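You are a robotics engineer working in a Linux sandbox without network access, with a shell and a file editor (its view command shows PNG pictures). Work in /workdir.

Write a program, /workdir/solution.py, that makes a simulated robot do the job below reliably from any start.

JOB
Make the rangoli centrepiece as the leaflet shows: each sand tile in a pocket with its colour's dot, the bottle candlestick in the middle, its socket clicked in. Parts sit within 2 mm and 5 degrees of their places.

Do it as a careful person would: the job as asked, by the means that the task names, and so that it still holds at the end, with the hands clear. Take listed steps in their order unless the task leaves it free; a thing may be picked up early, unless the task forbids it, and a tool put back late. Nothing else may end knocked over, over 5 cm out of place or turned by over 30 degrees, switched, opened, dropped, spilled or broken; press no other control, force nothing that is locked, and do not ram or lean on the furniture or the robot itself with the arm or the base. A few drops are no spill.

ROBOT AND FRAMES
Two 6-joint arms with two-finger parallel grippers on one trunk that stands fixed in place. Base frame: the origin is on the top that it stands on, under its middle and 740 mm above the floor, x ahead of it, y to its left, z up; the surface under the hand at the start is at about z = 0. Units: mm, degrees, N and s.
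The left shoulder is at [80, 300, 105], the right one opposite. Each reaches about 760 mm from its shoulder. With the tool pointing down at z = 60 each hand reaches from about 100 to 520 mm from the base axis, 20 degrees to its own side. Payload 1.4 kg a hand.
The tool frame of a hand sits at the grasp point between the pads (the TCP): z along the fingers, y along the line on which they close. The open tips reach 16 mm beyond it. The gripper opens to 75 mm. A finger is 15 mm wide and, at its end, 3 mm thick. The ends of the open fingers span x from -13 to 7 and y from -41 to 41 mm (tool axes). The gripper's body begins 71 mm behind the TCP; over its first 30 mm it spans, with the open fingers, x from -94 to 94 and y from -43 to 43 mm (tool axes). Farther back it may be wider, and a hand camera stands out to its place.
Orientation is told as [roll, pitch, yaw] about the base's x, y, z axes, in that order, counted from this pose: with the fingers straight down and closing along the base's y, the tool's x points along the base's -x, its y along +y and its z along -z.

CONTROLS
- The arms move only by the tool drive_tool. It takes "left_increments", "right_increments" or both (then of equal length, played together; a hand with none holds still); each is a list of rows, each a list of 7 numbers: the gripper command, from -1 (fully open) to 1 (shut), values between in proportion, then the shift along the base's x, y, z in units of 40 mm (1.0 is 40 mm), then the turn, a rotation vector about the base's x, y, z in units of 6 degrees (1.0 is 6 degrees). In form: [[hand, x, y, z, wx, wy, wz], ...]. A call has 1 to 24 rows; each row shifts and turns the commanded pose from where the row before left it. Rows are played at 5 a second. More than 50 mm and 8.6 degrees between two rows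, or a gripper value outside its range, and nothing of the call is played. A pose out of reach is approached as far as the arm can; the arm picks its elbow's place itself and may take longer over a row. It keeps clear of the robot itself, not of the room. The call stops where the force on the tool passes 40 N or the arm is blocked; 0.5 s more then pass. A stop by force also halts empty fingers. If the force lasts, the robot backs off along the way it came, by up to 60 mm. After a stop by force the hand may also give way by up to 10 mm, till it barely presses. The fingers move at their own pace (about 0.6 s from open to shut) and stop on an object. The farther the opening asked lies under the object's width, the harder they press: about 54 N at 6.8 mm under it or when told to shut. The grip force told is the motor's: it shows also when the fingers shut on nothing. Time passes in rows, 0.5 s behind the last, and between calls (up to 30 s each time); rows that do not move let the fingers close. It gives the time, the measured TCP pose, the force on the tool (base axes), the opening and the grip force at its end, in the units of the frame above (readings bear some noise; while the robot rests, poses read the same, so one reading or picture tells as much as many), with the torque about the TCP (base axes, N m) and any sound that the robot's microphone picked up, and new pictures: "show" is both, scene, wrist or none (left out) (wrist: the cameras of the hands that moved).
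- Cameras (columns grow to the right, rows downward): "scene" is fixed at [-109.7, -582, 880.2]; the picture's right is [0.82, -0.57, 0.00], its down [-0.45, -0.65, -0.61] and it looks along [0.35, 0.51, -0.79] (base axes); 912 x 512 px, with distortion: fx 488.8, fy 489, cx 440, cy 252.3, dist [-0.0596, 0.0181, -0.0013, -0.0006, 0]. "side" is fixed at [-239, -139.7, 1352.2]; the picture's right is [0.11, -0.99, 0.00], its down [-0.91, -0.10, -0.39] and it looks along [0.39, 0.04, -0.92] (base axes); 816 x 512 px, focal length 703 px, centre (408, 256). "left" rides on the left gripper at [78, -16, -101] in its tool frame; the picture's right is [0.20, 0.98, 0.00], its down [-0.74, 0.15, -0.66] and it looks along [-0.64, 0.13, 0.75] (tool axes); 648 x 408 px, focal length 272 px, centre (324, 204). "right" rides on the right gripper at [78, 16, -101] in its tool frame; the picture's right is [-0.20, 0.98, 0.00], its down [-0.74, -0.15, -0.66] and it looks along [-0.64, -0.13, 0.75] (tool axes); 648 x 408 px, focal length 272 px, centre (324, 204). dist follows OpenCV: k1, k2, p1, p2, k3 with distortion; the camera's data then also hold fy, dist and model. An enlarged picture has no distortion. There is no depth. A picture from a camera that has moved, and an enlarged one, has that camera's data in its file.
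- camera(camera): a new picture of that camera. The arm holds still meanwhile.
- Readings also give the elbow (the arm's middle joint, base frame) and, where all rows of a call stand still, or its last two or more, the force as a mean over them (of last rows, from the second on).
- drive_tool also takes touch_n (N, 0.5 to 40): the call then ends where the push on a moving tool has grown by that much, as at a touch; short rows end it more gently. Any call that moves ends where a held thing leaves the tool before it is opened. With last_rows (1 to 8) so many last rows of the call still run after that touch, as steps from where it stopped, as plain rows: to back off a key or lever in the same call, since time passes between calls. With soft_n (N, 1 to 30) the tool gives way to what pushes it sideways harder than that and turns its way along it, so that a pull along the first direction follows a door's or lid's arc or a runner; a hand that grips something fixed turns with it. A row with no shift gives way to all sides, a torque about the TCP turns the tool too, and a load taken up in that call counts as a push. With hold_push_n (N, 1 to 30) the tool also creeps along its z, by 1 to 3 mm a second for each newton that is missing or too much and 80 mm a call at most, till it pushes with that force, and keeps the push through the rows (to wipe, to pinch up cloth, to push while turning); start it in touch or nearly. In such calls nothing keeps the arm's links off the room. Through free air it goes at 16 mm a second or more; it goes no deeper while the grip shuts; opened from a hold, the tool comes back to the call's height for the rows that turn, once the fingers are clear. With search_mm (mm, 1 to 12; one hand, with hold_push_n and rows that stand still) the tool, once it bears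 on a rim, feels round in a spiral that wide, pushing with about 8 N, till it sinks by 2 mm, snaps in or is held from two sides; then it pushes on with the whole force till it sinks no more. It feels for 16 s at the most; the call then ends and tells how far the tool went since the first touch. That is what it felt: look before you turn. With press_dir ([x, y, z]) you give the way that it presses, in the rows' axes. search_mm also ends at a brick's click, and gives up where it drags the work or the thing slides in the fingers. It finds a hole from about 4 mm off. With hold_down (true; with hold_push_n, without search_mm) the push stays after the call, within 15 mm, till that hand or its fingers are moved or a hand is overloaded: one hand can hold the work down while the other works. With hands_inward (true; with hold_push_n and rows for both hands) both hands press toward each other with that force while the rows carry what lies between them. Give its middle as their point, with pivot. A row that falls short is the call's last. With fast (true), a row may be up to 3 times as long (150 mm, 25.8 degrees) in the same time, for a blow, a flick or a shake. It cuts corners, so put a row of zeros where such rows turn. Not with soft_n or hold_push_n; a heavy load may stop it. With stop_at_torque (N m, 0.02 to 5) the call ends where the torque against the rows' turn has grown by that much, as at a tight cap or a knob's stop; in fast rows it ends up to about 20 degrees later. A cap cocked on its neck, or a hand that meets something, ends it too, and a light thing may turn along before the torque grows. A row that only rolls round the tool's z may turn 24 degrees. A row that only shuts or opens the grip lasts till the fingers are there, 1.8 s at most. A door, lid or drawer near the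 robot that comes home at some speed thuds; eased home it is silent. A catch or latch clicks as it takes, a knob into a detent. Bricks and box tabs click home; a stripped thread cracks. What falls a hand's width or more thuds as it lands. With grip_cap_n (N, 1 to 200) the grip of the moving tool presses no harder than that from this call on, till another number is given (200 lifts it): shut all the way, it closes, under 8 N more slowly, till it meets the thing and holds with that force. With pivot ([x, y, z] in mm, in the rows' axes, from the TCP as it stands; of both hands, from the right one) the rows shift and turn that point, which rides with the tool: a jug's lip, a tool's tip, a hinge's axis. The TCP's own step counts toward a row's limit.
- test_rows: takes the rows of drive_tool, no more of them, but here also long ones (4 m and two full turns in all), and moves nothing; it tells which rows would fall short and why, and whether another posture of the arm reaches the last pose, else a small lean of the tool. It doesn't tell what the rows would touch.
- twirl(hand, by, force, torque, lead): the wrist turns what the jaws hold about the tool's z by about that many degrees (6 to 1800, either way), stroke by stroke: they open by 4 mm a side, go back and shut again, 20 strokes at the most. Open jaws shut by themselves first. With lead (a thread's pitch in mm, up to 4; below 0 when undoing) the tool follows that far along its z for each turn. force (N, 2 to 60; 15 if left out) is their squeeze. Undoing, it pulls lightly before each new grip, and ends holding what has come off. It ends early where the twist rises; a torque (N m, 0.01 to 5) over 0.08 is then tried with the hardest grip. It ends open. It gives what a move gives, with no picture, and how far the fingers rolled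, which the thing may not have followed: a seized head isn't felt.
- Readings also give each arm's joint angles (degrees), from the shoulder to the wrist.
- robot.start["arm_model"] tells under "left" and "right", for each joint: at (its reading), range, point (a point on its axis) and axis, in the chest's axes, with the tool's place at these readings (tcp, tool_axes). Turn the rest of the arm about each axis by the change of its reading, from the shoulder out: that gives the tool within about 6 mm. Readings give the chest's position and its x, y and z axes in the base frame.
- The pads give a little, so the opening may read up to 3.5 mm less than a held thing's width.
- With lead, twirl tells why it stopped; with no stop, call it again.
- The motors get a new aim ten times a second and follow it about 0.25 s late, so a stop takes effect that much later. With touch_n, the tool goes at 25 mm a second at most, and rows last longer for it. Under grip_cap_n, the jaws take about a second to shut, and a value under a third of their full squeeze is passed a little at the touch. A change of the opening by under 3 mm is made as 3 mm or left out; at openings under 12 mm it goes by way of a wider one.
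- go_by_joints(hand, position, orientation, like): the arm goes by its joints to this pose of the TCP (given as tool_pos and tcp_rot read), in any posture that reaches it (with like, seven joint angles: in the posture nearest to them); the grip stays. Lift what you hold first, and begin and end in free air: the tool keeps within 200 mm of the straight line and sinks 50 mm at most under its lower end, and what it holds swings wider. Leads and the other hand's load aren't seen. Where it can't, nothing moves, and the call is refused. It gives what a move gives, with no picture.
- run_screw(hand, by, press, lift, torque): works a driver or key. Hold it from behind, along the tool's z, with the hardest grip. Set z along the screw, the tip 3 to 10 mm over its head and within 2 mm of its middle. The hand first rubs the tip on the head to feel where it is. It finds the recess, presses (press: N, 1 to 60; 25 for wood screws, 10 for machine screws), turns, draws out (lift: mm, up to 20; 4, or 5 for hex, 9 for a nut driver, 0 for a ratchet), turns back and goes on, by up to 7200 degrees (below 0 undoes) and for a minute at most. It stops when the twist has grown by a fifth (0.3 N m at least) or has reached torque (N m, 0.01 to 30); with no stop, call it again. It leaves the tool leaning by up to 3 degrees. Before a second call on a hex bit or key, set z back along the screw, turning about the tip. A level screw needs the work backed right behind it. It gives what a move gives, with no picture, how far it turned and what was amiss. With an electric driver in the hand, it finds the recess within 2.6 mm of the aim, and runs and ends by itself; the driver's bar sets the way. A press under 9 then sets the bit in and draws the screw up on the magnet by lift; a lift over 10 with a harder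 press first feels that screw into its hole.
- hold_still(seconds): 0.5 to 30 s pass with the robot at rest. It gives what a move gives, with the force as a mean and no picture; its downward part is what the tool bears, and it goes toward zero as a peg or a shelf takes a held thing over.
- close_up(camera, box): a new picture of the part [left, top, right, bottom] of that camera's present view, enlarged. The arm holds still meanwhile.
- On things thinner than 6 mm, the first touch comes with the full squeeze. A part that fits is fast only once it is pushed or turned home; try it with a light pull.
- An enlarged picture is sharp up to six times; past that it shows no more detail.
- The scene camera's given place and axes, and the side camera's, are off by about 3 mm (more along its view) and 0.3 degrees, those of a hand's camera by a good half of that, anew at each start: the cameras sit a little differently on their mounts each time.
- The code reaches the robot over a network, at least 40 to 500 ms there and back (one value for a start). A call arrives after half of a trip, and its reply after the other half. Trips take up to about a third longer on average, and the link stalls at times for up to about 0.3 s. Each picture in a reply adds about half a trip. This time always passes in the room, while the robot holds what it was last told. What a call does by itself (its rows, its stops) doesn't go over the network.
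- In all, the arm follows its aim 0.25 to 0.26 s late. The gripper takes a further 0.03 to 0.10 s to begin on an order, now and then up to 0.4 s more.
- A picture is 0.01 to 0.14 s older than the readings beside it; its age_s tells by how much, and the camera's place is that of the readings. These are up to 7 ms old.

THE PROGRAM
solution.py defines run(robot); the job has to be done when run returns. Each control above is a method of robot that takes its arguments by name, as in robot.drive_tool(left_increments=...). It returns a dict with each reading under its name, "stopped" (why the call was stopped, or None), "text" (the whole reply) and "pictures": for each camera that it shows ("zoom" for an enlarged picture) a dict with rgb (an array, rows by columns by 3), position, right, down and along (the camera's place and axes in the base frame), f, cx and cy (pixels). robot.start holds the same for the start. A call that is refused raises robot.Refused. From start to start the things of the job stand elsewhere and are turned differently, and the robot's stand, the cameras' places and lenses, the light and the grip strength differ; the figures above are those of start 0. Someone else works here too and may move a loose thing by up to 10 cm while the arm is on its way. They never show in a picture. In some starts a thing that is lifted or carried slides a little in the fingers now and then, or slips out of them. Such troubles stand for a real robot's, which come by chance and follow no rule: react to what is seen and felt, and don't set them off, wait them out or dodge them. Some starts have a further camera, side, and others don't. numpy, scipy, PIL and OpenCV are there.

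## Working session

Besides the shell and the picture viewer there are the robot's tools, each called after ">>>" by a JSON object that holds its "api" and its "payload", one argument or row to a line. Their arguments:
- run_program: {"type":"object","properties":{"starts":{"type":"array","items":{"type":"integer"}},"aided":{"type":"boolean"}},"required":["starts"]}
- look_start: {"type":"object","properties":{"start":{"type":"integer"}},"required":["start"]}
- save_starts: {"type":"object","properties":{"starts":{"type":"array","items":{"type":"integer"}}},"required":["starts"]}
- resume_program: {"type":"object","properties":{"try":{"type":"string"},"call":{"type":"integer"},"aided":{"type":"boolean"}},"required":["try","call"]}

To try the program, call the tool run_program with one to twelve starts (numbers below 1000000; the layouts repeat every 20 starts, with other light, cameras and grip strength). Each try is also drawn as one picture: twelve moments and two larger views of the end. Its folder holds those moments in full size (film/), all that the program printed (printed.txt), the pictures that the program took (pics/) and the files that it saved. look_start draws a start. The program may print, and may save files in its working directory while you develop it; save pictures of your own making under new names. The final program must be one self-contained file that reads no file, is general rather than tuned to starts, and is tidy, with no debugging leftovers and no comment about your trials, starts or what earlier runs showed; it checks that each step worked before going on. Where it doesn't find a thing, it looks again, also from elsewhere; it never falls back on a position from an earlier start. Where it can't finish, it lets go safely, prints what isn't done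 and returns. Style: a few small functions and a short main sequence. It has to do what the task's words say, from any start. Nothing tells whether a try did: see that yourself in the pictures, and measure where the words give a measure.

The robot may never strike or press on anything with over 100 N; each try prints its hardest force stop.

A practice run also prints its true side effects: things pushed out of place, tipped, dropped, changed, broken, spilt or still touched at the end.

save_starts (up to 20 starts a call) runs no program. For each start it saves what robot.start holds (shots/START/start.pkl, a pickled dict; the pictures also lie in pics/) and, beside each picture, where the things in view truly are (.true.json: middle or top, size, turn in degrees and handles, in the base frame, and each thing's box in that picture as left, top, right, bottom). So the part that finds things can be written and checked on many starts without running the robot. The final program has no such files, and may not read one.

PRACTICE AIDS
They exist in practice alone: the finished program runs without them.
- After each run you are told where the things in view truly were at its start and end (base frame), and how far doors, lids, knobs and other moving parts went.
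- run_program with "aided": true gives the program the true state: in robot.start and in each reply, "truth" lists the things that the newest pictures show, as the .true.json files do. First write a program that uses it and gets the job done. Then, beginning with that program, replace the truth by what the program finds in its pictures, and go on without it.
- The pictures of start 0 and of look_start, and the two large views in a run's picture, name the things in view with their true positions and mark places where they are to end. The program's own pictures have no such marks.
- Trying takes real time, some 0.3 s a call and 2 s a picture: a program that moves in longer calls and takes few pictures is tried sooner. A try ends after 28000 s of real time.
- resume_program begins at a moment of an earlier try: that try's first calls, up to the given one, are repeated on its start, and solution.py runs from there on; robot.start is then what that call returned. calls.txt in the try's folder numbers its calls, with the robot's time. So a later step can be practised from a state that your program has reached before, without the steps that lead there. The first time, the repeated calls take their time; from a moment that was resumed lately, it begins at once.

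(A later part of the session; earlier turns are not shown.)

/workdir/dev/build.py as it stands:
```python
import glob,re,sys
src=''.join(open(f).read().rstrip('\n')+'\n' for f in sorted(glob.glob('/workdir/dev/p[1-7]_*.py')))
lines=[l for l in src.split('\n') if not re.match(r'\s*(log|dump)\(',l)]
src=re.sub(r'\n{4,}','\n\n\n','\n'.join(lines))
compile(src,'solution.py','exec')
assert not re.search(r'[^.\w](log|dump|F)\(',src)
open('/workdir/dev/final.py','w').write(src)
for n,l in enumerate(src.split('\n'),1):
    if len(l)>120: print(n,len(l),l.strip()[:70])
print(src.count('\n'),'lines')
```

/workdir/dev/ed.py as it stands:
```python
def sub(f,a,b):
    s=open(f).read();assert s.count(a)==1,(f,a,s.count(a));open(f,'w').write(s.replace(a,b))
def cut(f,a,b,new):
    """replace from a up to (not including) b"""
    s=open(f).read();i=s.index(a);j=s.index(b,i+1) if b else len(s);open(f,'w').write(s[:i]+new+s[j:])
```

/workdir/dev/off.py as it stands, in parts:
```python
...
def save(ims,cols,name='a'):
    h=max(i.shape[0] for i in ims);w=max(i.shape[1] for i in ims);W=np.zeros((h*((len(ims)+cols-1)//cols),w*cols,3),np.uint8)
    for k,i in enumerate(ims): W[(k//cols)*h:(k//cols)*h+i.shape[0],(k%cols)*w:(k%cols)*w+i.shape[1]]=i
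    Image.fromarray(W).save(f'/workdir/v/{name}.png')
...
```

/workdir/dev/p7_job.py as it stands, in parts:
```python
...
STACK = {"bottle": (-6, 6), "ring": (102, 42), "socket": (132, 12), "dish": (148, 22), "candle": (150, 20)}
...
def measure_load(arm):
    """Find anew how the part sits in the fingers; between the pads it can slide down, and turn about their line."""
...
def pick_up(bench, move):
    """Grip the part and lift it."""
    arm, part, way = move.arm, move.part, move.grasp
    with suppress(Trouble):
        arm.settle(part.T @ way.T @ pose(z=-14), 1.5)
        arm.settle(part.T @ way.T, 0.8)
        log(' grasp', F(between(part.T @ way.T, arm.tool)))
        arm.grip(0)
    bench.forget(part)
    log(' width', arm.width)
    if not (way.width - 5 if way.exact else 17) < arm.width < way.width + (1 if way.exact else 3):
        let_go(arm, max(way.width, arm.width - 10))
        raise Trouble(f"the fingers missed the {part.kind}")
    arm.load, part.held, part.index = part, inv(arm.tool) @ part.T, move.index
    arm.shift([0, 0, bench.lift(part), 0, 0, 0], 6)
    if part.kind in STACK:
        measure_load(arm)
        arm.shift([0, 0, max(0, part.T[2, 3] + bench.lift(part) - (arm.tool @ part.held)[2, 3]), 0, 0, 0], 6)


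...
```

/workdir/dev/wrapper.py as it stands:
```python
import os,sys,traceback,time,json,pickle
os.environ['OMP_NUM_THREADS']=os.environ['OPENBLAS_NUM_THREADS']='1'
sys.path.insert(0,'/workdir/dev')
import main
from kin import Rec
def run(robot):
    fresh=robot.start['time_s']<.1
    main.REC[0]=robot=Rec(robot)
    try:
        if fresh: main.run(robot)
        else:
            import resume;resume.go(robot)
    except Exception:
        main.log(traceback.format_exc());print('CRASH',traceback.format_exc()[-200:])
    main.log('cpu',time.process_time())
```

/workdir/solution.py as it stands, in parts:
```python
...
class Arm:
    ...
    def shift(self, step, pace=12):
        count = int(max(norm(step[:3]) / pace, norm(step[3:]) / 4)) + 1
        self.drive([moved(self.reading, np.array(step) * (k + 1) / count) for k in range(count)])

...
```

>>> {"api": "run_program", "payload": {
  "starts": [41,42]
}}

```text
start 41: the program ran to its end; ended at 942 s after 530 calls; force stops 0; side effects: none; picture: runs/025_start41/film.png
truly, at the start (base frame, mm): rangoli slate middle [244.0, -106.0, 10.0], turned 88.0 degrees; red petal tile middle [180.0, 122.0, 9.0], turned -98.0 degrees; yellow petal tile middle [349.0, 161.0, 15.0], turned 172.0 degrees; red petal tile middle [441.0, 219.0, 15.0], turned 9.0 degrees; yellow petal tile middle [266.0, 115.0, 15.0], turned 127.0 degrees; red petal tile middle [349.0, 277.0, 15.0], turned 9.0 degrees; yellow petal tile middle [412.0, 92.0, 15.0], turned -124.0 degrees; blue diamond tile middle [339.0, 78.0, 15.0], turned -173.0 degrees; white diamond tile middle [257.0, 277.0, 15.0], turned 6.0 degrees; blue diamond tile middle [470.0, 7.0, 9.0], turned 100.0 degrees; white diamond tile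 middle [194.0, 193.0, 9.0], turned 60.0 degrees; blue diamond tile middle [349.0, 219.0, 15.0], turned 6.0 degrees; white diamond tile middle [441.0, 277.0, 15.0], turned -4.0 degrees; striped stubby bottle middle [497.0, -390.0, 75.0], turned -123.0 degrees; orange neck ring middle [266.0, -357.0, 12.0], turned 23.0 degrees; drip dish middle [230.0, -464.0, 12.0], turned -165.0 degrees
truly, at the end (base frame, mm): rangoli slate middle [244.0, -106.0, 10.0], turned 88.0 degrees; red petal tile middle [277.0, -168.0, 23.0], turned -62.0 degrees; yellow petal tile middle [211.0, -44.0, 23.0], turned 118.0 degrees; red petal tile middle [281.0, -47.0, 23.0], turned 58.0 degrees; yellow petal tile middle [314.0, -109.0, 23.0], turned -2.0 degrees; red petal tile middle [174.0, -103.0, 23.0], turned 178.0 degrees; yellow petal tile middle [207.0, -165.0, 23.0], turned -121.0 degrees; blue diamond tile middle [325.0, -157.0, 23.0], turned 148.0 degrees; white diamond tile middle [164.0, -56.0, 23.0], turned -32.0 degrees; blue diamond tile middle [160.0, -151.0, 23.0], turned 29.0 degrees; white diamond tile middle [240.0, -201.0, 23.0], turned -92.0 degrees; blue diamond tile middle [248.0, -11.0, 23.0], turned -93.0 degrees; white diamond tile middle [328.0, -62.0, 23.0], turned 28.0 degrees; striped stubby bottle middle [244.0, -106.0, 89.0], turned -66.0 degrees; orange neck ring middle [244.0, -106.0, 128.0], turned 94.0 degrees; drip dish middle [245.0, -107.0, 174.0], turned -123.0 degrees

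start 42: the program ran to its end; ended at 1277 s after 637 calls; force stops 0; side effects: none; picture: runs/025_start42/film.png
truly, at the start (base frame, mm): rangoli slate middle [369.0, -57.0, 10.0], turned 85.0 degrees; red petal tile middle [264.0, 263.0, 15.0], turned -8.0 degrees; yellow petal tile middle [356.0, 204.0, 15.0], turned 172.0 degrees; red petal tile middle [448.0, 261.0, 15.0], turned 9.0 degrees; yellow petal tile middle [264.0, 147.0, 15.0], turned 176.0 degrees; red petal tile middle [357.0, 320.0, 15.0], turned 9.0 degrees; yellow petal tile middle [448.0, 145.0, 15.0], turned -8.0 degrees; blue diamond tile middle [194.0, 65.0, 9.0], turned 86.0 degrees; white diamond tile middle [265.0, 321.0, 15.0], turned 6.0 degrees; blue diamond tile middle [448.0, 203.0, 15.0], turned 6.0 degrees; white diamond tile middle [201.0, 177.0, 9.0], turned 119.0 degrees; blue diamond tile middle [356.0, 262.0, 15.0], turned 6.0 degrees; white diamond tile middle [449.0, 319.0, 15.0], turned -4.0 degrees; striped stubby bottle middle [425.0, -287.0, 81.0], turned -90.0 degrees; orange neck ring middle [324.0, -277.0, 12.0], turned -21.0 degrees; drip dish middle [304.0, -401.0, 12.0], turned -90.0 degrees
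truly, at the end (base frame, mm): rangoli slate middle [369.0, -57.0, 10.0], turned 85.0 degrees; red petal tile middle [409.0, 1.0, 23.0], turned 55.0 degrees; yellow petal tile middle [339.0, 7.0, 23.0], turned 115.0 degrees; red petal tile middle [399.0, -121.0, 23.0], turned -65.0 degrees; yellow petal tile middle [329.0, -114.0, 23.0], turned -125.0 degrees; red petal tile middle [299.0, -50.0, 23.0], turned 175.0 degrees; yellow petal tile middle [439.0, -63.0, 23.0], turned -5.0 degrees; blue diamond tile middle [283.0, -97.0, 23.0], turned 25.0 degrees; white diamond tile middle [291.0, -2.0, 23.0], turned -35.0 degrees; blue diamond tile middle [446.0, -111.0, 23.0], turned -36.0 degrees; white diamond tile middle [360.0, -152.0, 23.0], turned -94.0 degrees; blue diamond tile middle [378.0, 38.0, 23.0], turned 85.0 degrees; white diamond tile middle [456.0, -17.0, 23.0], turned 25.0 degrees; striped stubby bottle middle [369.0, -57.0, 89.0], turned -50.0 degrees; orange neck ring middle [369.0, -57.0, 128.0], turned -26.0 degrees; drip dish middle [370.0, -57.0, 174.0], turned 55.0 degrees
Trouble: the dish cannot be made out in the fingers
Trouble: the dish cannot be made out in the fingers
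```

```bash
cd /workdir; ls runs/025_start42/pics | tail -50 | tr '\n' ' '; tail -5 runs/025_start42/calls.txt | cut -c1-200; cd dev; python - <<'E'
from off import *
fs=sorted(glob.glob('../runs/025_start42/pics/*.png'))[-30:-6]
ims=[]
for f in fs:
    im=cv2.resize(np.array(Image.open(f).convert('RGB')),(324,204),interpolation=cv2.INTER_AREA);cv2.putText(im,os.path.basename(f)[:-4],(5,20),0,.6,(0,255,255),2);ims.append(im)
save(ims,6)
E
```

```text
595_right.json 595_right.png 596_zoom.json 596_zoom.png 602_zoom.json 602_zoom.png 607_zoom.json 607_zoom.png 613_right.json 613_right.png 614_zoom.json 614_zoom.png 616_right.json 616_right.png 617_zoom.json 617_zoom.png 627_zoom.json 627_zoom.png 631_zoom.json 631_zoom.png 632_right.json 632_right.png 633_zoom.json 633_zoom.png 646_right.json 646_right.png 647_zoom.json 647_zoom.png 649_right.json 649_right.png 650_zoom.json 650_zoom.png 658_zoom.json 658_zoom.png 661_zoom.json 661_zoom.png 662_right.json 662_right.png 663_zoom.json 663_zoom.png 675_right.json 675_right.png 676_zoom.json 676_zoom.png 682_zoom.json 682_zoom.png 687_zoom.json 687_zoom.png 690_zoom.json 690_zoom.png 633 1267.3 s drive_tool
634 1267.7 s close_up
635 1272.9 s drive_tool
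636 1275.0 s drive_tool
637 1277.3 s drive_tool
```

View /workdir/v/a.png

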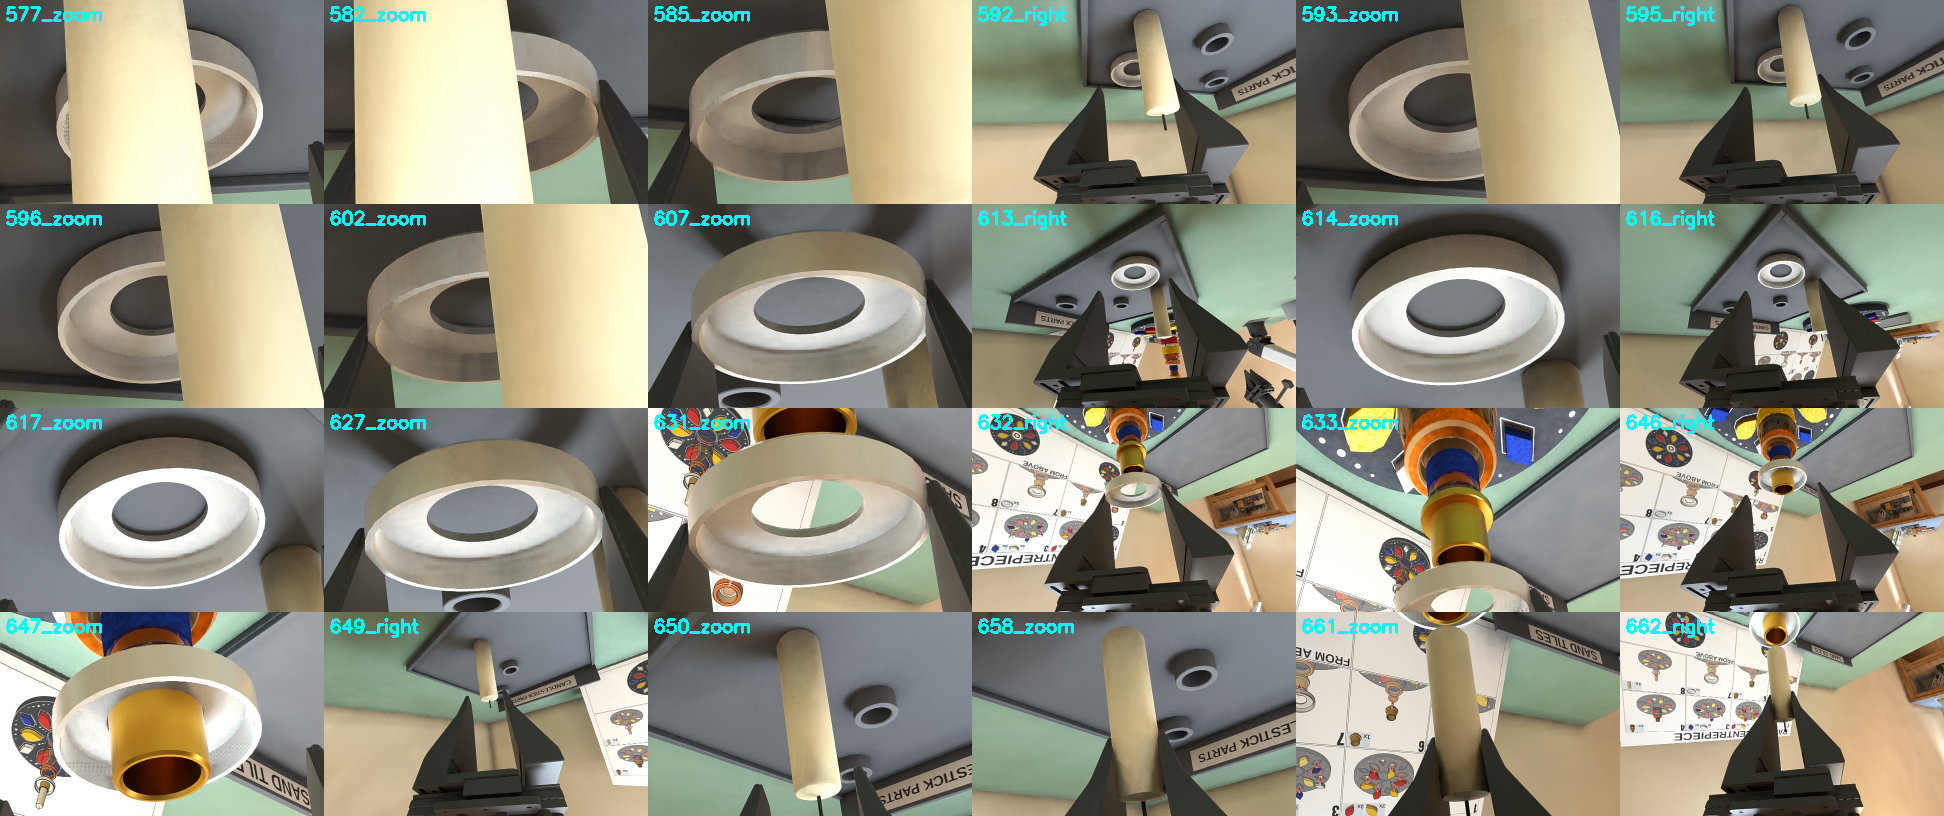

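```bash
cd /workdir/dev; python - <<'E'
from ed import *
sub('p7_job.py','''    if part.kind in STACK:
        measure_load(arm)
        arm.shift(''','''    if part.kind in STACK:
        with suppress(Trouble):
            measure_load(arm)
        arm.shift(''')
E
python -c "import off"; python build.py; cp wrapper.py ../solution.py
```

```text
1443 lines
```

>>> {"api": "run_program", "payload": {
  "starts": [1065,1098,1079,1062,1047,1012,1036,1058,1045,22,30,28]
}}

```text
start 1065: the program ran to its end; ended at 1139 s after 581 calls; force stops 0; side effects: none; picture: runs/026_start1065/film.png
truly, at the start (base frame, mm): rangoli slate middle [342.0, -46.0, 10.0], turned -90.0 degrees; red petal tile middle [257.0, 269.0, 15.0], turned -8.0 degrees; yellow petal tile middle [265.0, 332.0, 15.0], turned 83.0 degrees; red petal tile middle [458.0, 308.0, 15.0], turned -54.0 degrees; yellow petal tile middle [257.0, 153.0, 15.0], turned 176.0 degrees; red petal tile middle [363.0, 325.0, 15.0], turned 99.0 degrees; yellow petal tile middle [441.0, 153.0, 15.0], turned -8.0 degrees; blue diamond tile middle [349.0, 153.0, 15.0], turned 3.0 degrees; white diamond tile middle [191.0, 231.0, 9.0], turned -122.0 degrees; blue diamond tile middle [441.0, 211.0, 15.0], turned 6.0 degrees; white diamond tile middle [175.0, 166.0, 9.0], turned -76.0 degrees; blue diamond tile middle [349.0, 269.0, 15.0], turned 6.0 degrees; white diamond tile middle [519.0, 199.0, 9.0], turned 91.0 degrees; striped stubby bottle middle [345.0, -267.0, 81.0], turned -71.0 degrees; orange neck ring middle [228.0, -316.0, 12.0], turned 61.0 degrees; drip dish middle [277.0, -422.0, 12.0], turned 138.0 degrees
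truly, at the end (base frame, mm): rangoli slate middle [342.0, -46.0, 10.0], turned -90.0 degrees; red petal tile middle [307.0, -106.0, 23.0], turned -120.0 degrees; yellow petal tile middle [377.0, 15.0, 23.0], turned 60.0 degrees; red petal tile middle [412.0, -46.0, 23.0], turned 0.0 degrees; yellow petal tile middle [272.0, -45.0, 23.0], turned 180.0 degrees; red petal tile middle [307.0, 16.0, 23.0], turned 120.0 degrees; yellow petal tile middle [377.0, -107.0, 23.0], turned -60.0 degrees; blue diamond tile middle [342.0, -141.0, 23.0], turned -90.0 degrees; white diamond tile middle [424.0, -94.0, 23.0], turned 150.0 degrees; blue diamond tile middle [424.0, 2.0, 23.0], turned 30.0 degrees; white diamond tile middle [342.0, 50.0, 23.0], turned -90.0 degrees; blue diamond tile middle [260.0, 2.0, 23.0], turned -30.0 degrees; white diamond tile middle [260.0, -93.0, 23.0], turned 30.0 degrees; striped stubby bottle middle [342.0, -46.0, 89.0], turned -26.0 degrees; orange neck ring middle [342.0, -46.0, 128.0], turned 151.0 degrees; drip dish middle [342.0, -46.0, 174.0], turned -58.0 degrees

start 1098: the program ran to its end; ended at 939 s after 524 calls; force stops 0; side effects: none; picture: runs/026_start1098/film.png
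truly, at the start (base frame, mm): rangoli slate middle [236.0, -20.0, 10.0], turned 0.0 degrees; red petal tile middle [257.0, 319.0, 15.0], turned -8.0 degrees; yellow petal tile middle [349.0, 261.0, 15.0], turned 172.0 degrees; red petal tile middle [441.0, 319.0, 15.0], turned 9.0 degrees; yellow petal tile middle [258.0, 183.0, 15.0], turned 159.0 degrees; red petal tile middle [349.0, 377.0, 15.0], turned 9.0 degrees; yellow petal tile middle [441.0, 203.0, 15.0], turned -8.0 degrees; blue diamond tile middle [358.0, 190.0, 15.0], turned -112.0 degrees; white diamond tile middle [257.0, 377.0, 15.0], turned 6.0 degrees; blue diamond tile middle [441.0, 261.0, 15.0], turned 6.0 degrees; white diamond tile middle [192.0, 156.0, 9.0], turned 107.0 degrees; blue diamond tile middle [349.0, 319.0, 15.0], turned 6.0 degrees; white diamond tile middle [422.0, 376.0, 15.0], turned 176.0 degrees; striped stubby bottle middle [365.0, -251.0, 81.0], turned -101.0 degrees; orange neck ring middle [495.0, -343.0, 6.0], turned 171.0 degrees; drip dish middle [224.0, -272.0, 12.0], turned 58.0 degrees
truly, at the end (base frame, mm): rangoli slate middle [236.0, -20.0, 10.0], turned 0.0 degrees; red petal tile middle [176.0, -54.0, 23.0], turned -150.0 degrees; yellow petal tile middle [297.0, 14.0, 23.0], turned 30.0 degrees; red petal tile middle [237.0, 50.0, 23.0], turned 90.0 degrees; yellow petal tile middle [176.0, 16.0, 23.0], turned 150.0 degrees; red petal tile middle [297.0, -56.0, 23.0], turned -30.0 degrees; yellow petal tile middle [236.0, -90.0, 23.0], turned -90.0 degrees; blue diamond tile middle [188.0, -102.0, 23.0], turned -120.0 degrees; white diamond tile middle [285.0, 62.0, 23.0], turned -121.0 degrees; blue diamond tile middle [332.0, -21.0, 23.0],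 turned 0.0 degrees; white diamond tile middle [283.0, -102.0, 23.0], turned 120.0 degrees; blue diamond tile middle [189.0, 62.0, 23.0], turned -61.0 degrees; white diamond tile middle [142.0, -20.0, 23.0], turned 180.0 degrees; striped stubby bottle middle [237.0, -20.0, 89.0], turned -40.0 degrees; orange neck ring middle [237.0, -20.0, 128.0], turned -129.0 degrees; drip dish middle [238.0, -20.0, 174.0], turned 148.0 degrees
Trouble: the right arm was stopped: stopped in row 4 (right hand): the held thing left the tool; the commanded pose is now the measured one

start 1079: the program ran to its end; ended at 1113 s after 578 calls; force stops 0; side effects: none; picture: runs/026_start1079/film.png
truly, at the start (base frame, mm): rangoli slate middle [314.0, 1.0, 10.0], turned -93.0 degrees; red petal tile middle [275.0, 326.0, 15.0], turned -137.0 degrees; yellow petal tile middle [353.0, 269.0, 15.0], turned 172.0 degrees; red petal tile middle [374.0, 215.0, 15.0], turned -7.0 degrees; yellow petal tile middle [262.0, 211.0, 15.0], turned 176.0 degrees; red petal tile middle [360.0, 378.0, 15.0], turned -161.0 degrees; yellow petal tile middle [446.0, 211.0, 15.0], turned -8.0 degrees; blue diamond tile middle [493.0, 117.0, 9.0], turned 96.0 degrees; white diamond tile middle [190.0, 356.0, 9.0], turned -118.0 degrees; blue diamond tile middle [445.0, 269.0, 15.0], turned 6.0 degrees; white diamond tile middle [261.0, 269.0, 15.0], turned 3.0 degrees; blue diamond tile middle [193.0, 222.0, 9.0], turned 92.0 degrees; white diamond tile middle [437.0, 393.0, 15.0], turned 161.0 degrees; striped stubby bottle middle [370.0, -245.0, 81.0], turned -104.0 degrees; orange neck ring middle [487.0, -265.0, 6.0], turned -3.0 degrees; drip dish middle [215.0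, -278.0, 12.0], turned 41.0 degrees
truly, at the end (base frame, mm): rangoli slate middle [314.0, 1.0, 10.0], turned -93.0 degrees; red petal tile middle [384.0, -3.0, 23.0], turned -3.0 degrees; yellow petal tile middle [352.0, 60.0, 23.0], turned 57.0 degrees; red petal tile middle [275.0, -57.0, 23.0], turned -123.0 degrees; yellow petal tile middle [243.0, 5.0, 23.0], turned 177.0 degrees; red petal tile middle [282.0, 64.0, 23.0], turned 117.0 degrees; yellow petal tile middle [345.0, -61.0, 23.0], turned -63.0 degrees; blue diamond tile middle [308.0, -94.0, 23.0], turned 87.0 degrees; white diamond tile middle [393.0, -51.0, 23.0], turned 147.0 degrees; blue diamond tile middle [234.0, 54.0, 23.0], turned -33.0 degrees; white diamond tile middle [229.0, -41.0, 23.0], turned 26.0 degrees; blue diamond tile middle [399.0, 44.0, 23.0], turned 27.0 degrees; white diamond tile middle [319.0, 96.0, 23.0], turned 87.0 degrees; striped stubby bottle middle [314.0, 1.0, 89.0], turned -64.0 degrees; orange neck ring middle [314.0, 1.0, 128.0], turned 51.0 degrees; drip dish middle [314.0, 1.0, 174.0], turned 127.0 degrees

start 1062: the program ran to its end; ended at 1260 s after 648 calls; force stops 0; side effects: none; picture: runs/026_start1062/film.png
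truly, at the start (base frame, mm): rangoli slate middle [369.0, -57.0, 10.0], turned 85.0 degrees; red petal tile middle [264.0, 263.0, 15.0], turned -8.0 degrees; yellow petal tile middle [356.0, 204.0, 15.0], turned 172.0 degrees; red petal tile middle [448.0, 261.0, 15.0], turned 9.0 degrees; yellow petal tile middle [264.0, 147.0, 15.0], turned 176.0 degrees; red petal tile middle [357.0, 320.0, 15.0], turned 9.0 degrees; yellow petal tile middle [448.0, 145.0, 15.0], turned -8.0 degrees; blue diamond tile middle [194.0, 65.0, 9.0], turned 86.0 degrees; white diamond tile middle [265.0, 321.0, 15.0], turned 6.0 degrees; blue diamond tile middle [448.0, 203.0, 15.0], turned 6.0 degrees; white diamond tile middle [201.0, 177.0, 9.0], turned 119.0 degrees; blue diamond tile middle [356.0, 262.0, 15.0], turned 6.0 degrees; white diamond tile middle [449.0, 319.0, 15.0], turned -4.0 degrees; striped stubby bottle middle [425.0, -288.0, 81.0], turned -90.0 degrees; orange neck ring middle [324.0, -277.0, 12.0], turned -21.0 degrees; drip dish middle [304.0, -401.0, 12.0], turned -90.0 degrees
truly, at the end (base frame, mm): rangoli slate middle [369.0, -57.0, 10.0], turned 85.0 degrees; red petal tile middle [409.0, 0.0, 23.0], turned 55.0 degrees; yellow petal tile middle [340.0, 7.0, 23.0], turned 115.0 degrees; red petal tile middle [399.0, -121.0, 23.0], turned -65.0 degrees; yellow petal tile middle [329.0, -114.0, 23.0], turned -125.0 degrees; red petal tile middle [299.0, -50.0, 23.0], turned 175.0 degrees; yellow petal tile middle [439.0, -63.0, 23.0], turned -5.0 degrees; blue diamond tile middle [283.0, -97.0, 23.0], turned 25.0 degrees; white diamond tile middle [292.0, -2.0, 23.0], turned -35.0 degrees; blue diamond tile middle [447.0, -111.0, 23.0], turned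 -35.0 degrees; white diamond tile middle [360.0, -152.0, 23.0], turned -94.0 degrees; blue diamond tile middle [377.0, 38.0, 23.0], turned 85.0 degrees; white diamond tile middle [455.0, -17.0, 23.0], turned 24.0 degrees; striped stubby bottle middle [369.0, -57.0, 89.0], turned -50.0 degrees; orange neck ring middle [369.0, -57.0, 128.0], turned -42.0 degrees; drip dish middle [370.0, -56.0, 174.0], turned 25.0 degrees
Trouble: something has been moved
Trouble: the white diamond is not where it was

start 1047: the program ran to its end; ended at 1183 s after 554 calls; force stops 0; side effects: none; picture: runs/026_start1047/film.png
truly, at the start (base frame, mm): rangoli slate middle [322.0, -228.0, 10.0], turned -89.0 degrees; red petal tile middle [257.0, 119.0, 15.0], turned -8.0 degrees; yellow petal tile middle [349.0, 61.0, 15.0], turned 172.0 degrees; red petal tile middle [441.0, 119.0, 15.0], turned 9.0 degrees; yellow petal tile middle [238.0, -19.0, 15.0], turned 174.0 degrees; red petal tile middle [349.0, 177.0, 15.0], turned 9.0 degrees; yellow petal tile middle [441.0, 3.0, 15.0], turned -8.0 degrees; blue diamond tile middle [349.0, 3.0, 15.0], turned 3.0 degrees; white diamond tile middle [257.0, 177.0, 15.0], turned 6.0 degrees; blue diamond tile middle [486.0, -75.0, 9.0], turned 133.0 degrees; white diamond tile middle [264.0, 36.0, 15.0], turned 120.0 degrees; blue diamond tile middle [349.0, 119.0, 15.0], turned 6.0 degrees; white diamond tile middle [441.0, 177.0, 15.0], turned -4.0 degrees; striped stubby bottle middle [516.0, -509.0, 75.0], turned -118.0 degrees; orange neck ring middle [233.0, -486.0, 12.0], turned 133.0 degrees; drip dish middle [250.0, -586.0, 12.0], turned -92.0 degrees
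truly, at the end (base frame, mm): rangoli slate middle [322.0, -228.0, 10.0], turned -89.0 degrees; red petal tile middle [288.0, -290.0, 23.0], turned -119.0 degrees; yellow petal tile middle [357.0, -288.0, 23.0], turned -59.0 degrees; red petal tile middle [392.0, -227.0, 23.0], turned 1.0 degrees; yellow petal tile middle [252.0, -229.0, 23.0], turned -179.0 degrees; red petal tile middle [286.0, -168.0, 23.0], turned 121.0 degrees; yellow petal tile middle [356.0, -167.0, 23.0], turned 60.0 degrees; blue diamond tile middle [404.0, -180.0, 23.0], turned -149.0 degrees; white diamond tile middle [405.0, -275.0, 23.0], turned -29.0 degrees; blue diamond tile middle [323.0, -323.0, 23.0], turned 91.0 degrees; white diamond tile middle [240.0, -277.0, 23.0], turned 32.0 degrees; blue diamond tile middle [239.0, -182.0, 23.0], turned -29.0 degrees; white diamond tile middle [321.0, -133.0, 23.0], turned -89.0 degrees; striped stubby bottle middle [322.0, -228.0, 89.0], turned -71.0 degrees; orange neck ring middle [322.0, -229.0, 128.0], turned 150.0 degrees; drip dish middle [323.0, -228.0, 174.0], turned -76.0 degrees

start 1012: the program ran to its end; ended at 1241 s after 601 calls; force stops 0; side effects: none; picture: runs/026_start1012/film.png
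truly, at the start (base frame, mm): rangoli slate middle [275.0, -105.0, 10.0], turned -90.0 degrees; red petal tile middle [298.0, 202.0, 15.0], turned -136.0 degrees; yellow petal tile middle [149.0, 3.0, 9.0], turned -108.0 degrees; red petal tile middle [372.0, 223.0, 15.0], turned -99.0 degrees; yellow petal tile middle [237.0, 94.0, 15.0], turned 136.0 degrees; red petal tile middle [303.0, 283.0, 15.0], turned 8.0 degrees; yellow petal tile middle [392.0, 108.0, 15.0], turned -9.0 degrees; blue diamond tile middle [305.0, 99.0, 15.0], turned 30.0 degrees; white diamond tile middle [443.0, 19.0, 9.0], turned 27.0 degrees; blue diamond tile middle [430.0, 174.0, 15.0], turned -52.0 degrees; white diamond tile middle [428.0, 231.0, 15.0], turned -143.0 degrees; blue diamond tile middle [223.0, 163.0, 15.0], turned 131.0 degrees; white diamond tile middle [438.0, 285.0, 15.0], turned -92.0 degrees; striped stubby bottle middle [304.0, -336.0, 81.0], turned -84.0 degrees; orange neck ring middle [435.0, -312.0, 6.0], turned 157.0 degrees; drip dish middle [222.0, -459.0, 12.0], turned 99.0 degrees
truly, at the end (base frame, mm): rangoli slate middle [275.0, -105.0, 10.0], turned -90.0 degrees; red petal tile middle [240.0, -44.0, 23.0], turned 120.0 degrees; yellow petal tile middle [205.0, -105.0, 23.0], turned 180.0 degrees; red petal tile middle [240.0, -166.0, 23.0], turned -120.0 degrees; yellow petal tile middle [310.0, -44.0, 23.0], turned 60.0 degrees; red petal tile middle [345.0, -105.0, 23.0], turned 0.0 degrees; yellow petal tile middle [310.0, -166.0, 23.0], turned -60.0 degrees; blue diamond tile middle [358.0, -57.0, 23.0], turned 30.0 degrees; white diamond tile middle [275.0, -9.0, 23.0], turned 90.0 degrees; blue diamond tile middle [275.0, -200.0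, 23.0], turned -90.0 degrees; white diamond tile middle [193.0, -152.0, 23.0], turned -150.0 degrees; blue diamond tile middle [193.0, -58.0, 23.0], turned 150.0 degrees; white diamond tile middle [358.0, -153.0, 23.0], turned 150.0 degrees; striped stubby bottle middle [275.0, -104.0, 89.0], turned -40.0 degrees; orange neck ring middle [276.0, -105.0, 128.0], turned -159.0 degrees; drip dish middle [276.0, -105.0, 174.0], turned -157.0 degrees
Trouble: something has been moved
Trouble: the red petal is not where it was

start 1036: the program ran to its end; ended at 1184 s after 612 calls; force stops 0; side effects: none; picture: runs/026_start1036/film.png
truly, at the start (base frame, mm): rangoli slate middle [325.0, -105.0, 10.0], turned -90.0 degrees; red petal tile middle [257.0, 219.0, 15.0], turned -8.0 degrees; yellow petal tile middle [349.0, 161.0, 15.0], turned 172.0 degrees; red petal tile middle [472.0, 236.0, 15.0], turned -163.0 degrees; yellow petal tile middle [282.0, 103.0, 15.0], turned -176.0 degrees; red petal tile middle [396.0, 285.0, 15.0], turned -153.0 degrees; yellow petal tile middle [441.0, 103.0, 15.0], turned -8.0 degrees; blue diamond tile middle [361.0, 45.0, 9.0], turned 2.0 degrees; white diamond tile middle [257.0, 277.0, 15.0], turned 6.0 degrees; blue diamond tile middle [445.0, 171.0, 15.0], turned -169.0 degrees; white diamond tile middle [381.0, 107.0, 15.0], turned -106.0 degrees; blue diamond tile middle [349.0, 219.0, 15.0], turned 6.0 degrees; white diamond tile middle [484.0, -1.0, 9.0], turned 103.0 degrees; striped stubby bottle middle [350.0, -348.0, 81.0], turned -78.0 degrees; orange neck ring middle [231.0, -367.0, 12.0], turned -78.0 degrees; drip dish middle [239.0, -484.0, 12.0], turned 172.0 degrees
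truly, at the end (base frame, mm): rangoli slate middle [325.0, -105.0, 10.0], turned -90.0 degrees; red petal tile middle [290.0, -166.0, 23.0], turned -120.0 degrees; yellow petal tile middle [360.0, -45.0, 23.0], turned 60.0 degrees; red petal tile middle [395.0, -105.0, 23.0], turned 0.0 degrees; yellow petal tile middle [255.0, -105.0, 23.0], turned 180.0 degrees; red petal tile middle [290.0, -44.0, 23.0], turned 120.0 degrees; yellow petal tile middle [360.0, -166.0, 23.0], turned -60.0 degrees; blue diamond tile middle [325.0, -199.0, 23.0], turned -90.0 degrees; white diamond tile middle [243.0, -152.0, 23.0], turned -150.0 degrees; blue diamond tile middle [408.0, -57.0, 23.0], turned -150.0 degrees; white diamond tile middle [325.0, -10.0, 23.0], turned -90.0 degrees; blue diamond tile middle [243.0, -58.0, 23.0], turned -30.0 degrees; white diamond tile middle [407.0, -153.0, 23.0], turned -30.0 degrees; striped stubby bottle middle [326.0, -105.0, 89.0], turned -33.0 degrees; orange neck ring middle [326.0, -106.0, 128.0], turned 13.0 degrees; drip dish middle [326.0, -104.0, 174.0], turned -159.0 degrees

start 1058: the program ran to its end; ended at 1155 s after 527 calls; force stops 0; side effects: none; picture: runs/026_start1058/film.png
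truly, at the start (base frame, mm): rangoli slate middle [236.0, -20.0, 10.0], turned 0.0 degrees; red petal tile middle [257.0, 319.0, 15.0], turned -8.0 degrees; yellow petal tile middle [349.0, 261.0, 15.0], turned 172.0 degrees; red petal tile middle [441.0, 319.0, 15.0], turned 9.0 degrees; yellow petal tile middle [258.0, 183.0, 15.0], turned 159.0 degrees; red petal tile middle [349.0, 377.0, 15.0], turned 9.0 degrees; yellow petal tile middle [441.0, 203.0, 15.0], turned -8.0 degrees; blue diamond tile middle [358.0, 190.0, 15.0], turned -112.0 degrees; white diamond tile middle [257.0, 377.0, 15.0], turned 6.0 degrees; blue diamond tile middle [441.0, 261.0, 15.0], turned 6.0 degrees; white diamond tile middle [192.0, 156.0, 9.0], turned 107.0 degrees; blue diamond tile middle [349.0, 319.0, 15.0], turned 6.0 degrees; white diamond tile middle [422.0, 376.0, 15.0], turned 176.0 degrees; striped stubby bottle middle [365.0, -251.0, 81.0], turned -101.0 degrees; orange neck ring middle [495.0, -343.0, 6.0], turned 171.0 degrees; drip dish middle [224.0, -272.0, 12.0], turned 58.0 degrees
truly, at the end (base frame, mm): rangoli slate middle [236.0, -20.0, 10.0], turned 0.0 degrees; red petal tile middle [176.0, -55.0, 23.0], turned -151.0 degrees; yellow petal tile middle [297.0, 14.0, 23.0], turned 30.0 degrees; red petal tile middle [237.0, 50.0, 23.0], turned 89.0 degrees; yellow petal tile middle [176.0, 15.0, 23.0], turned 150.0 degrees; red petal tile middle [297.0, -56.0, 23.0], turned -30.0 degrees; yellow petal tile middle [236.0, -90.0, 23.0], turned -90.0 degrees; blue diamond tile middle [332.0, -21.0, 23.0], turned 0.0 degrees; white diamond tile middle [141.0, -20.0, 23.0], turned 0.0 degrees; blue diamond tile middle [188.0, -102.0, 23.0], turned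 -120.0 degrees; white diamond tile middle [283.0, -102.0, 23.0], turned 120.0 degrees; blue diamond tile middle [190.0, 63.0, 23.0], turned -60.0 degrees; white diamond tile middle [285.0, 62.0, 23.0], turned 60.0 degrees; striped stubby bottle middle [237.0, -20.0, 89.0], turned -56.0 degrees; orange neck ring middle [237.0, -20.0, 128.0], turned -129.0 degrees; drip dish middle [237.0, -20.0, 174.0], turned 178.0 degrees

start 1045: the program ran to its end; ended at 1045 s after 535 calls; force stops 0; side effects: none; picture: runs/026_start1045/film.png
truly, at the start (base frame, mm): rangoli slate middle [342.0, -46.0, 10.0], turned -90.0 degrees; red petal tile middle [257.0, 269.0, 15.0], turned -8.0 degrees; yellow petal tile middle [265.0, 332.0, 15.0], turned 83.0 degrees; red petal tile middle [458.0, 308.0, 15.0], turned -54.0 degrees; yellow petal tile middle [257.0, 153.0, 15.0], turned 176.0 degrees; red petal tile middle [363.0, 325.0, 15.0], turned 99.0 degrees; yellow petal tile middle [441.0, 153.0, 15.0], turned -8.0 degrees; blue diamond tile middle [349.0, 153.0, 15.0], turned 3.0 degrees; white diamond tile middle [191.0, 231.0, 9.0], turned -122.0 degrees; blue diamond tile middle [441.0, 211.0, 15.0], turned 6.0 degrees; white diamond tile middle [175.0, 166.0, 9.0], turned -76.0 degrees; blue diamond tile middle [349.0, 269.0, 15.0], turned 6.0 degrees; white diamond tile middle [519.0, 199.0, 9.0], turned 91.0 degrees; striped stubby bottle middle [345.0, -267.0, 81.0], turned -71.0 degrees; orange neck ring middle [228.0, -316.0, 12.0], turned 61.0 degrees; drip dish middle [277.0, -422.0, 12.0], turned 138.0 degrees
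truly, at the end (base frame, mm): rangoli slate middle [342.0, -46.0, 10.0], turned -90.0 degrees; red petal tile middle [307.0, -106.0, 23.0], turned -120.0 degrees; yellow petal tile middle [377.0, -106.0, 23.0], turned -60.0 degrees; red petal tile middle [412.0, -46.0, 23.0], turned 0.0 degrees; yellow petal tile middle [272.0, -45.0, 23.0], turned -180.0 degrees; red petal tile middle [307.0, 15.0, 23.0], turned 120.0 degrees; yellow petal tile middle [376.0, 15.0, 23.0], turned 60.0 degrees; blue diamond tile middle [260.0, 2.0, 23.0], turned -30.0 degrees; white diamond tile middle [424.0, -93.0, 23.0], turned 150.0 degrees; blue diamond tile middle [342.0, -140.0, 23.0], turned -90.0 degrees; white diamond tile middle [342.0, 50.0, 23.0], turned -90.0 degrees; blue diamond tile middle [424.0, 2.0, 23.0], turned 30.0 degrees; white diamond tile middle [260.0, -93.0, 23.0], turned 30.0 degrees; striped stubby bottle middle [342.0, -46.0, 89.0], turned -26.0 degrees; orange neck ring middle [342.0, -46.0, 128.0], turned 151.0 degrees; drip dish middle [343.0, -46.0, 174.0], turned 138.0 degrees

start 22: the program ran to its end; ended at 1028 s after 635 calls; force stops 0; side effects: none; picture: runs/026_start22/film.png
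truly, at the start (base frame, mm): rangoli slate middle [369.0, -57.0, 10.0], turned 85.0 degrees; red petal tile middle [264.0, 263.0, 15.0], turned -8.0 degrees; yellow petal tile middle [356.0, 204.0, 15.0], turned 172.0 degrees; red petal tile middle [448.0, 261.0, 15.0], turned 9.0 degrees; yellow petal tile middle [264.0, 147.0, 15.0], turned 176.0 degrees; red petal tile middle [357.0, 320.0, 15.0], turned 9.0 degrees; yellow petal tile middle [448.0, 145.0, 15.0], turned -8.0 degrees; blue diamond tile middle [194.0, 65.0, 9.0], turned 86.0 degrees; white diamond tile middle [265.0, 321.0, 15.0], turned 6.0 degrees; blue diamond tile middle [448.0, 203.0, 15.0], turned 6.0 degrees; white diamond tile middle [201.0, 177.0, 9.0], turned 119.0 degrees; blue diamond tile middle [356.0, 262.0, 15.0], turned 6.0 degrees; white diamond tile middle [449.0, 319.0, 15.0], turned -4.0 degrees; striped stubby bottle middle [425.0, -287.0, 81.0], turned -90.0 degrees; orange neck ring middle [324.0, -277.0, 12.0], turned -21.0 degrees; drip dish middle [304.0, -401.0, 12.0], turned -90.0 degrees
truly, at the end (base frame, mm): rangoli slate middle [369.0, -57.0, 10.0], turned 85.0 degrees; red petal tile middle [409.0, 1.0, 23.0], turned 55.0 degrees; yellow petal tile middle [340.0, 7.0, 23.0], turned 115.0 degrees; red petal tile middle [399.0, -121.0, 23.0], turned -65.0 degrees; yellow petal tile middle [329.0, -114.0, 23.0], turned -125.0 degrees; red petal tile middle [300.0, -51.0, 23.0], turned 175.0 degrees; yellow petal tile middle [439.0, -63.0, 23.0], turned -5.0 degrees; blue diamond tile middle [283.0, -97.0, 23.0], turned 25.0 degrees; white diamond tile middle [291.0, -3.0, 23.0], turned -35.0 degrees; blue diamond tile middle [447.0, -111.0, 23.0], turned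 -36.0 degrees; white diamond tile middle [361.0, -152.0, 23.0], turned 85.0 degrees; blue diamond tile middle [378.0, 38.0, 23.0], turned 85.0 degrees; white diamond tile middle [455.0, -17.0, 23.0], turned 25.0 degrees; striped stubby bottle middle [369.0, -57.0, 89.0], turned -51.0 degrees; orange neck ring middle [370.0, -56.0, 128.0], turned -25.0 degrees; drip dish middle [369.0, -57.0, 174.0], turned 25.0 degrees
Trouble: something has been moved

start 30: the program ran to its end; ended at 1329 s after 817 calls; force stops 0; side effects: none; picture: runs/026_start30/film.png
truly, at the start (base frame, mm): rangoli slate middle [266.0, -120.0, 10.0], turned 4.0 degrees; red petal tile middle [263.0, 264.0, 15.0], turned -45.0 degrees; yellow petal tile middle [321.0, 169.0, 15.0], turned 19.0 degrees; red petal tile middle [454.0, -6.0, 9.0], turned 34.0 degrees; yellow petal tile middle [257.0, 103.0, 15.0], turned 176.0 degrees; red petal tile middle [349.0, 277.0, 15.0], turned 9.0 degrees; yellow petal tile middle [418.0, 97.0, 15.0], turned 135.0 degrees; blue diamond tile middle [317.0, 93.0, 15.0], turned 102.0 degrees; white diamond tile middle [478.0, 212.0, 15.0], turned 132.0 degrees; blue diamond tile middle [441.0, 161.0, 15.0], turned 6.0 degrees; white diamond tile middle [190.0, 248.0, 9.0], turned 93.0 degrees; blue diamond tile middle [349.0, 219.0, 15.0], turned 6.0 degrees; white diamond tile middle [441.0, 277.0, 15.0], turned -4.0 degrees; striped stubby bottle middle [369.0, -364.0, 81.0], turned -99.0 degrees; orange neck ring middle [222.0, -322.0, 12.0], turned -93.0 degrees; drip dish middle [306.0, -472.0, 12.0], turned 90.0 degrees
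truly, at the end (base frame, mm): rangoli slate middle [266.0, -120.0, 10.0], turned 4.0 degrees; red petal tile middle [330.0, -150.0, 23.0], turned -26.0 degrees; yellow petal tile middle [271.0, -190.0, 23.0], turned -86.0 degrees; red petal tile middle [262.0, -49.0, 23.0], turned 94.0 degrees; yellow petal tile middle [204.0, -89.0, 23.0], turned 154.0 degrees; red petal tile middle [208.0, -159.0, 23.0], turned -146.0 degrees; yellow petal tile middle [324.0, -80.0, 23.0], turned 35.0 degrees; blue diamond tile middle [225.0, -205.0, 23.0], turned 64.0 degrees; white diamond tile middle [172.0, -126.0, 23.0], turned -176.0 degrees; blue diamond tile middle [360.0, -113.0, 23.0], turned 4.0 degrees; white diamond tile middle [320.0, -199.0, 23.0], turned -56.0 degrees; blue diamond tile middle [213.0, -40.0, 23.0], turned -56.0 degrees; white diamond tile middle [309.0, -34.0, 23.0], turned -116.0 degrees; striped stubby bottle middle [479.0, -113.0, 25.0], turned -16.0 degrees; orange neck ring middle [498.0, -49.0, 22.0], turned 161.0 degrees; drip dish middle [171.0, 10.0, 6.0], turned -149.0 degrees
Trouble: the white diamond does not go into its place
Trouble: the white diamond is not where it was
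Trouble: the dish cannot be made out in the fingers
Trouble: the place for the dish cannot be made out
Trouble: the place for the dish cannot be made out
Trouble: the place for the dish cannot be made out
Trouble: the place for the dish cannot be made out
Trouble: the place for the dish cannot be made out
Trouble: the place for the dish cannot be made out
Trouble: the place for the dish cannot be made out
Not done: dish, candle

start 28: the program ran to its end; ended at 1048 s after 575 calls; force stops 0; side effects: none; picture: runs/026_start28/film.png
truly, at the start (base frame, mm): rangoli slate middle [275.0, -218.0, 10.0], turned 87.0 degrees; red petal tile middle [257.0, 119.0, 15.0], turned -8.0 degrees; yellow petal tile middle [349.0, 61.0, 15.0], turned 172.0 degrees; red petal tile middle [447.0, 140.0, 15.0], turned 89.0 degrees; yellow petal tile middle [265.0, 10.0, 15.0], turned 22.0 degrees; red petal tile middle [337.0, 134.0, 15.0], turned -83.0 degrees; yellow petal tile middle [427.0, -2.0, 15.0], turned 75.0 degrees; blue diamond tile middle [473.0, -100.0, 9.0], turned -174.0 degrees; white diamond tile middle [235.0, 181.0, 15.0], turned 94.0 degrees; blue diamond tile middle [441.0, 61.0, 15.0], turned 6.0 degrees; white diamond tile middle [257.0, 61.0, 15.0], turned 3.0 degrees; blue diamond tile middle [347.0, 9.0, 15.0], turned 29.0 degrees; white diamond tile middle [144.0, 84.0, 9.0], turned -103.0 degrees; striped stubby bottle middle [379.0, -501.0, 81.0], turned -24.0 degrees; orange neck ring middle [262.0, -458.0, 12.0], turned -92.0 degrees; drip dish middle [303.0, -587.0, 12.0], turned -75.0 degrees
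truly, at the end (base frame, mm): rangoli slate middle [275.0, -218.0, 10.0], turned 87.0 degrees; red petal tile middle [314.0, -160.0, 23.0], turned 57.0 degrees; yellow petal tile middle [237.0, -276.0, 23.0], turned -124.0 degrees; red petal tile middle [307.0, -281.0, 23.0], turned -63.0 degrees; yellow petal tile middle [244.0, -156.0, 23.0], turned 116.0 degrees; red petal tile middle [206.0, -214.0, 23.0], turned 177.0 degrees; yellow petal tile middle [345.0, -223.0, 23.0], turned -3.0 degrees; blue diamond tile middle [355.0, -270.0, 23.0], turned 146.0 degrees; white diamond tile middle [197.0, -166.0, 23.0], turned 147.0 degrees; blue diamond tile middle [190.0, -261.0, 23.0], turned -153.0 degrees; white diamond tile middle [361.0, -176.0, 23.0], turned 27.0 degrees; blue diamond tile middle [281.0, -123.0, 23.0], turned 86.0 degrees; white diamond tile middle [270.0, -314.0, 23.0], turned 87.0 degrees; striped stubby bottle middle [276.0, -218.0, 89.0], turned 31.0 degrees; orange neck ring middle [276.0, -219.0, 128.0], turned -7.0 degrees; drip dish middle [277.0, -218.0, 174.0], turned 10.0 degrees
Trouble: something has been moved
```

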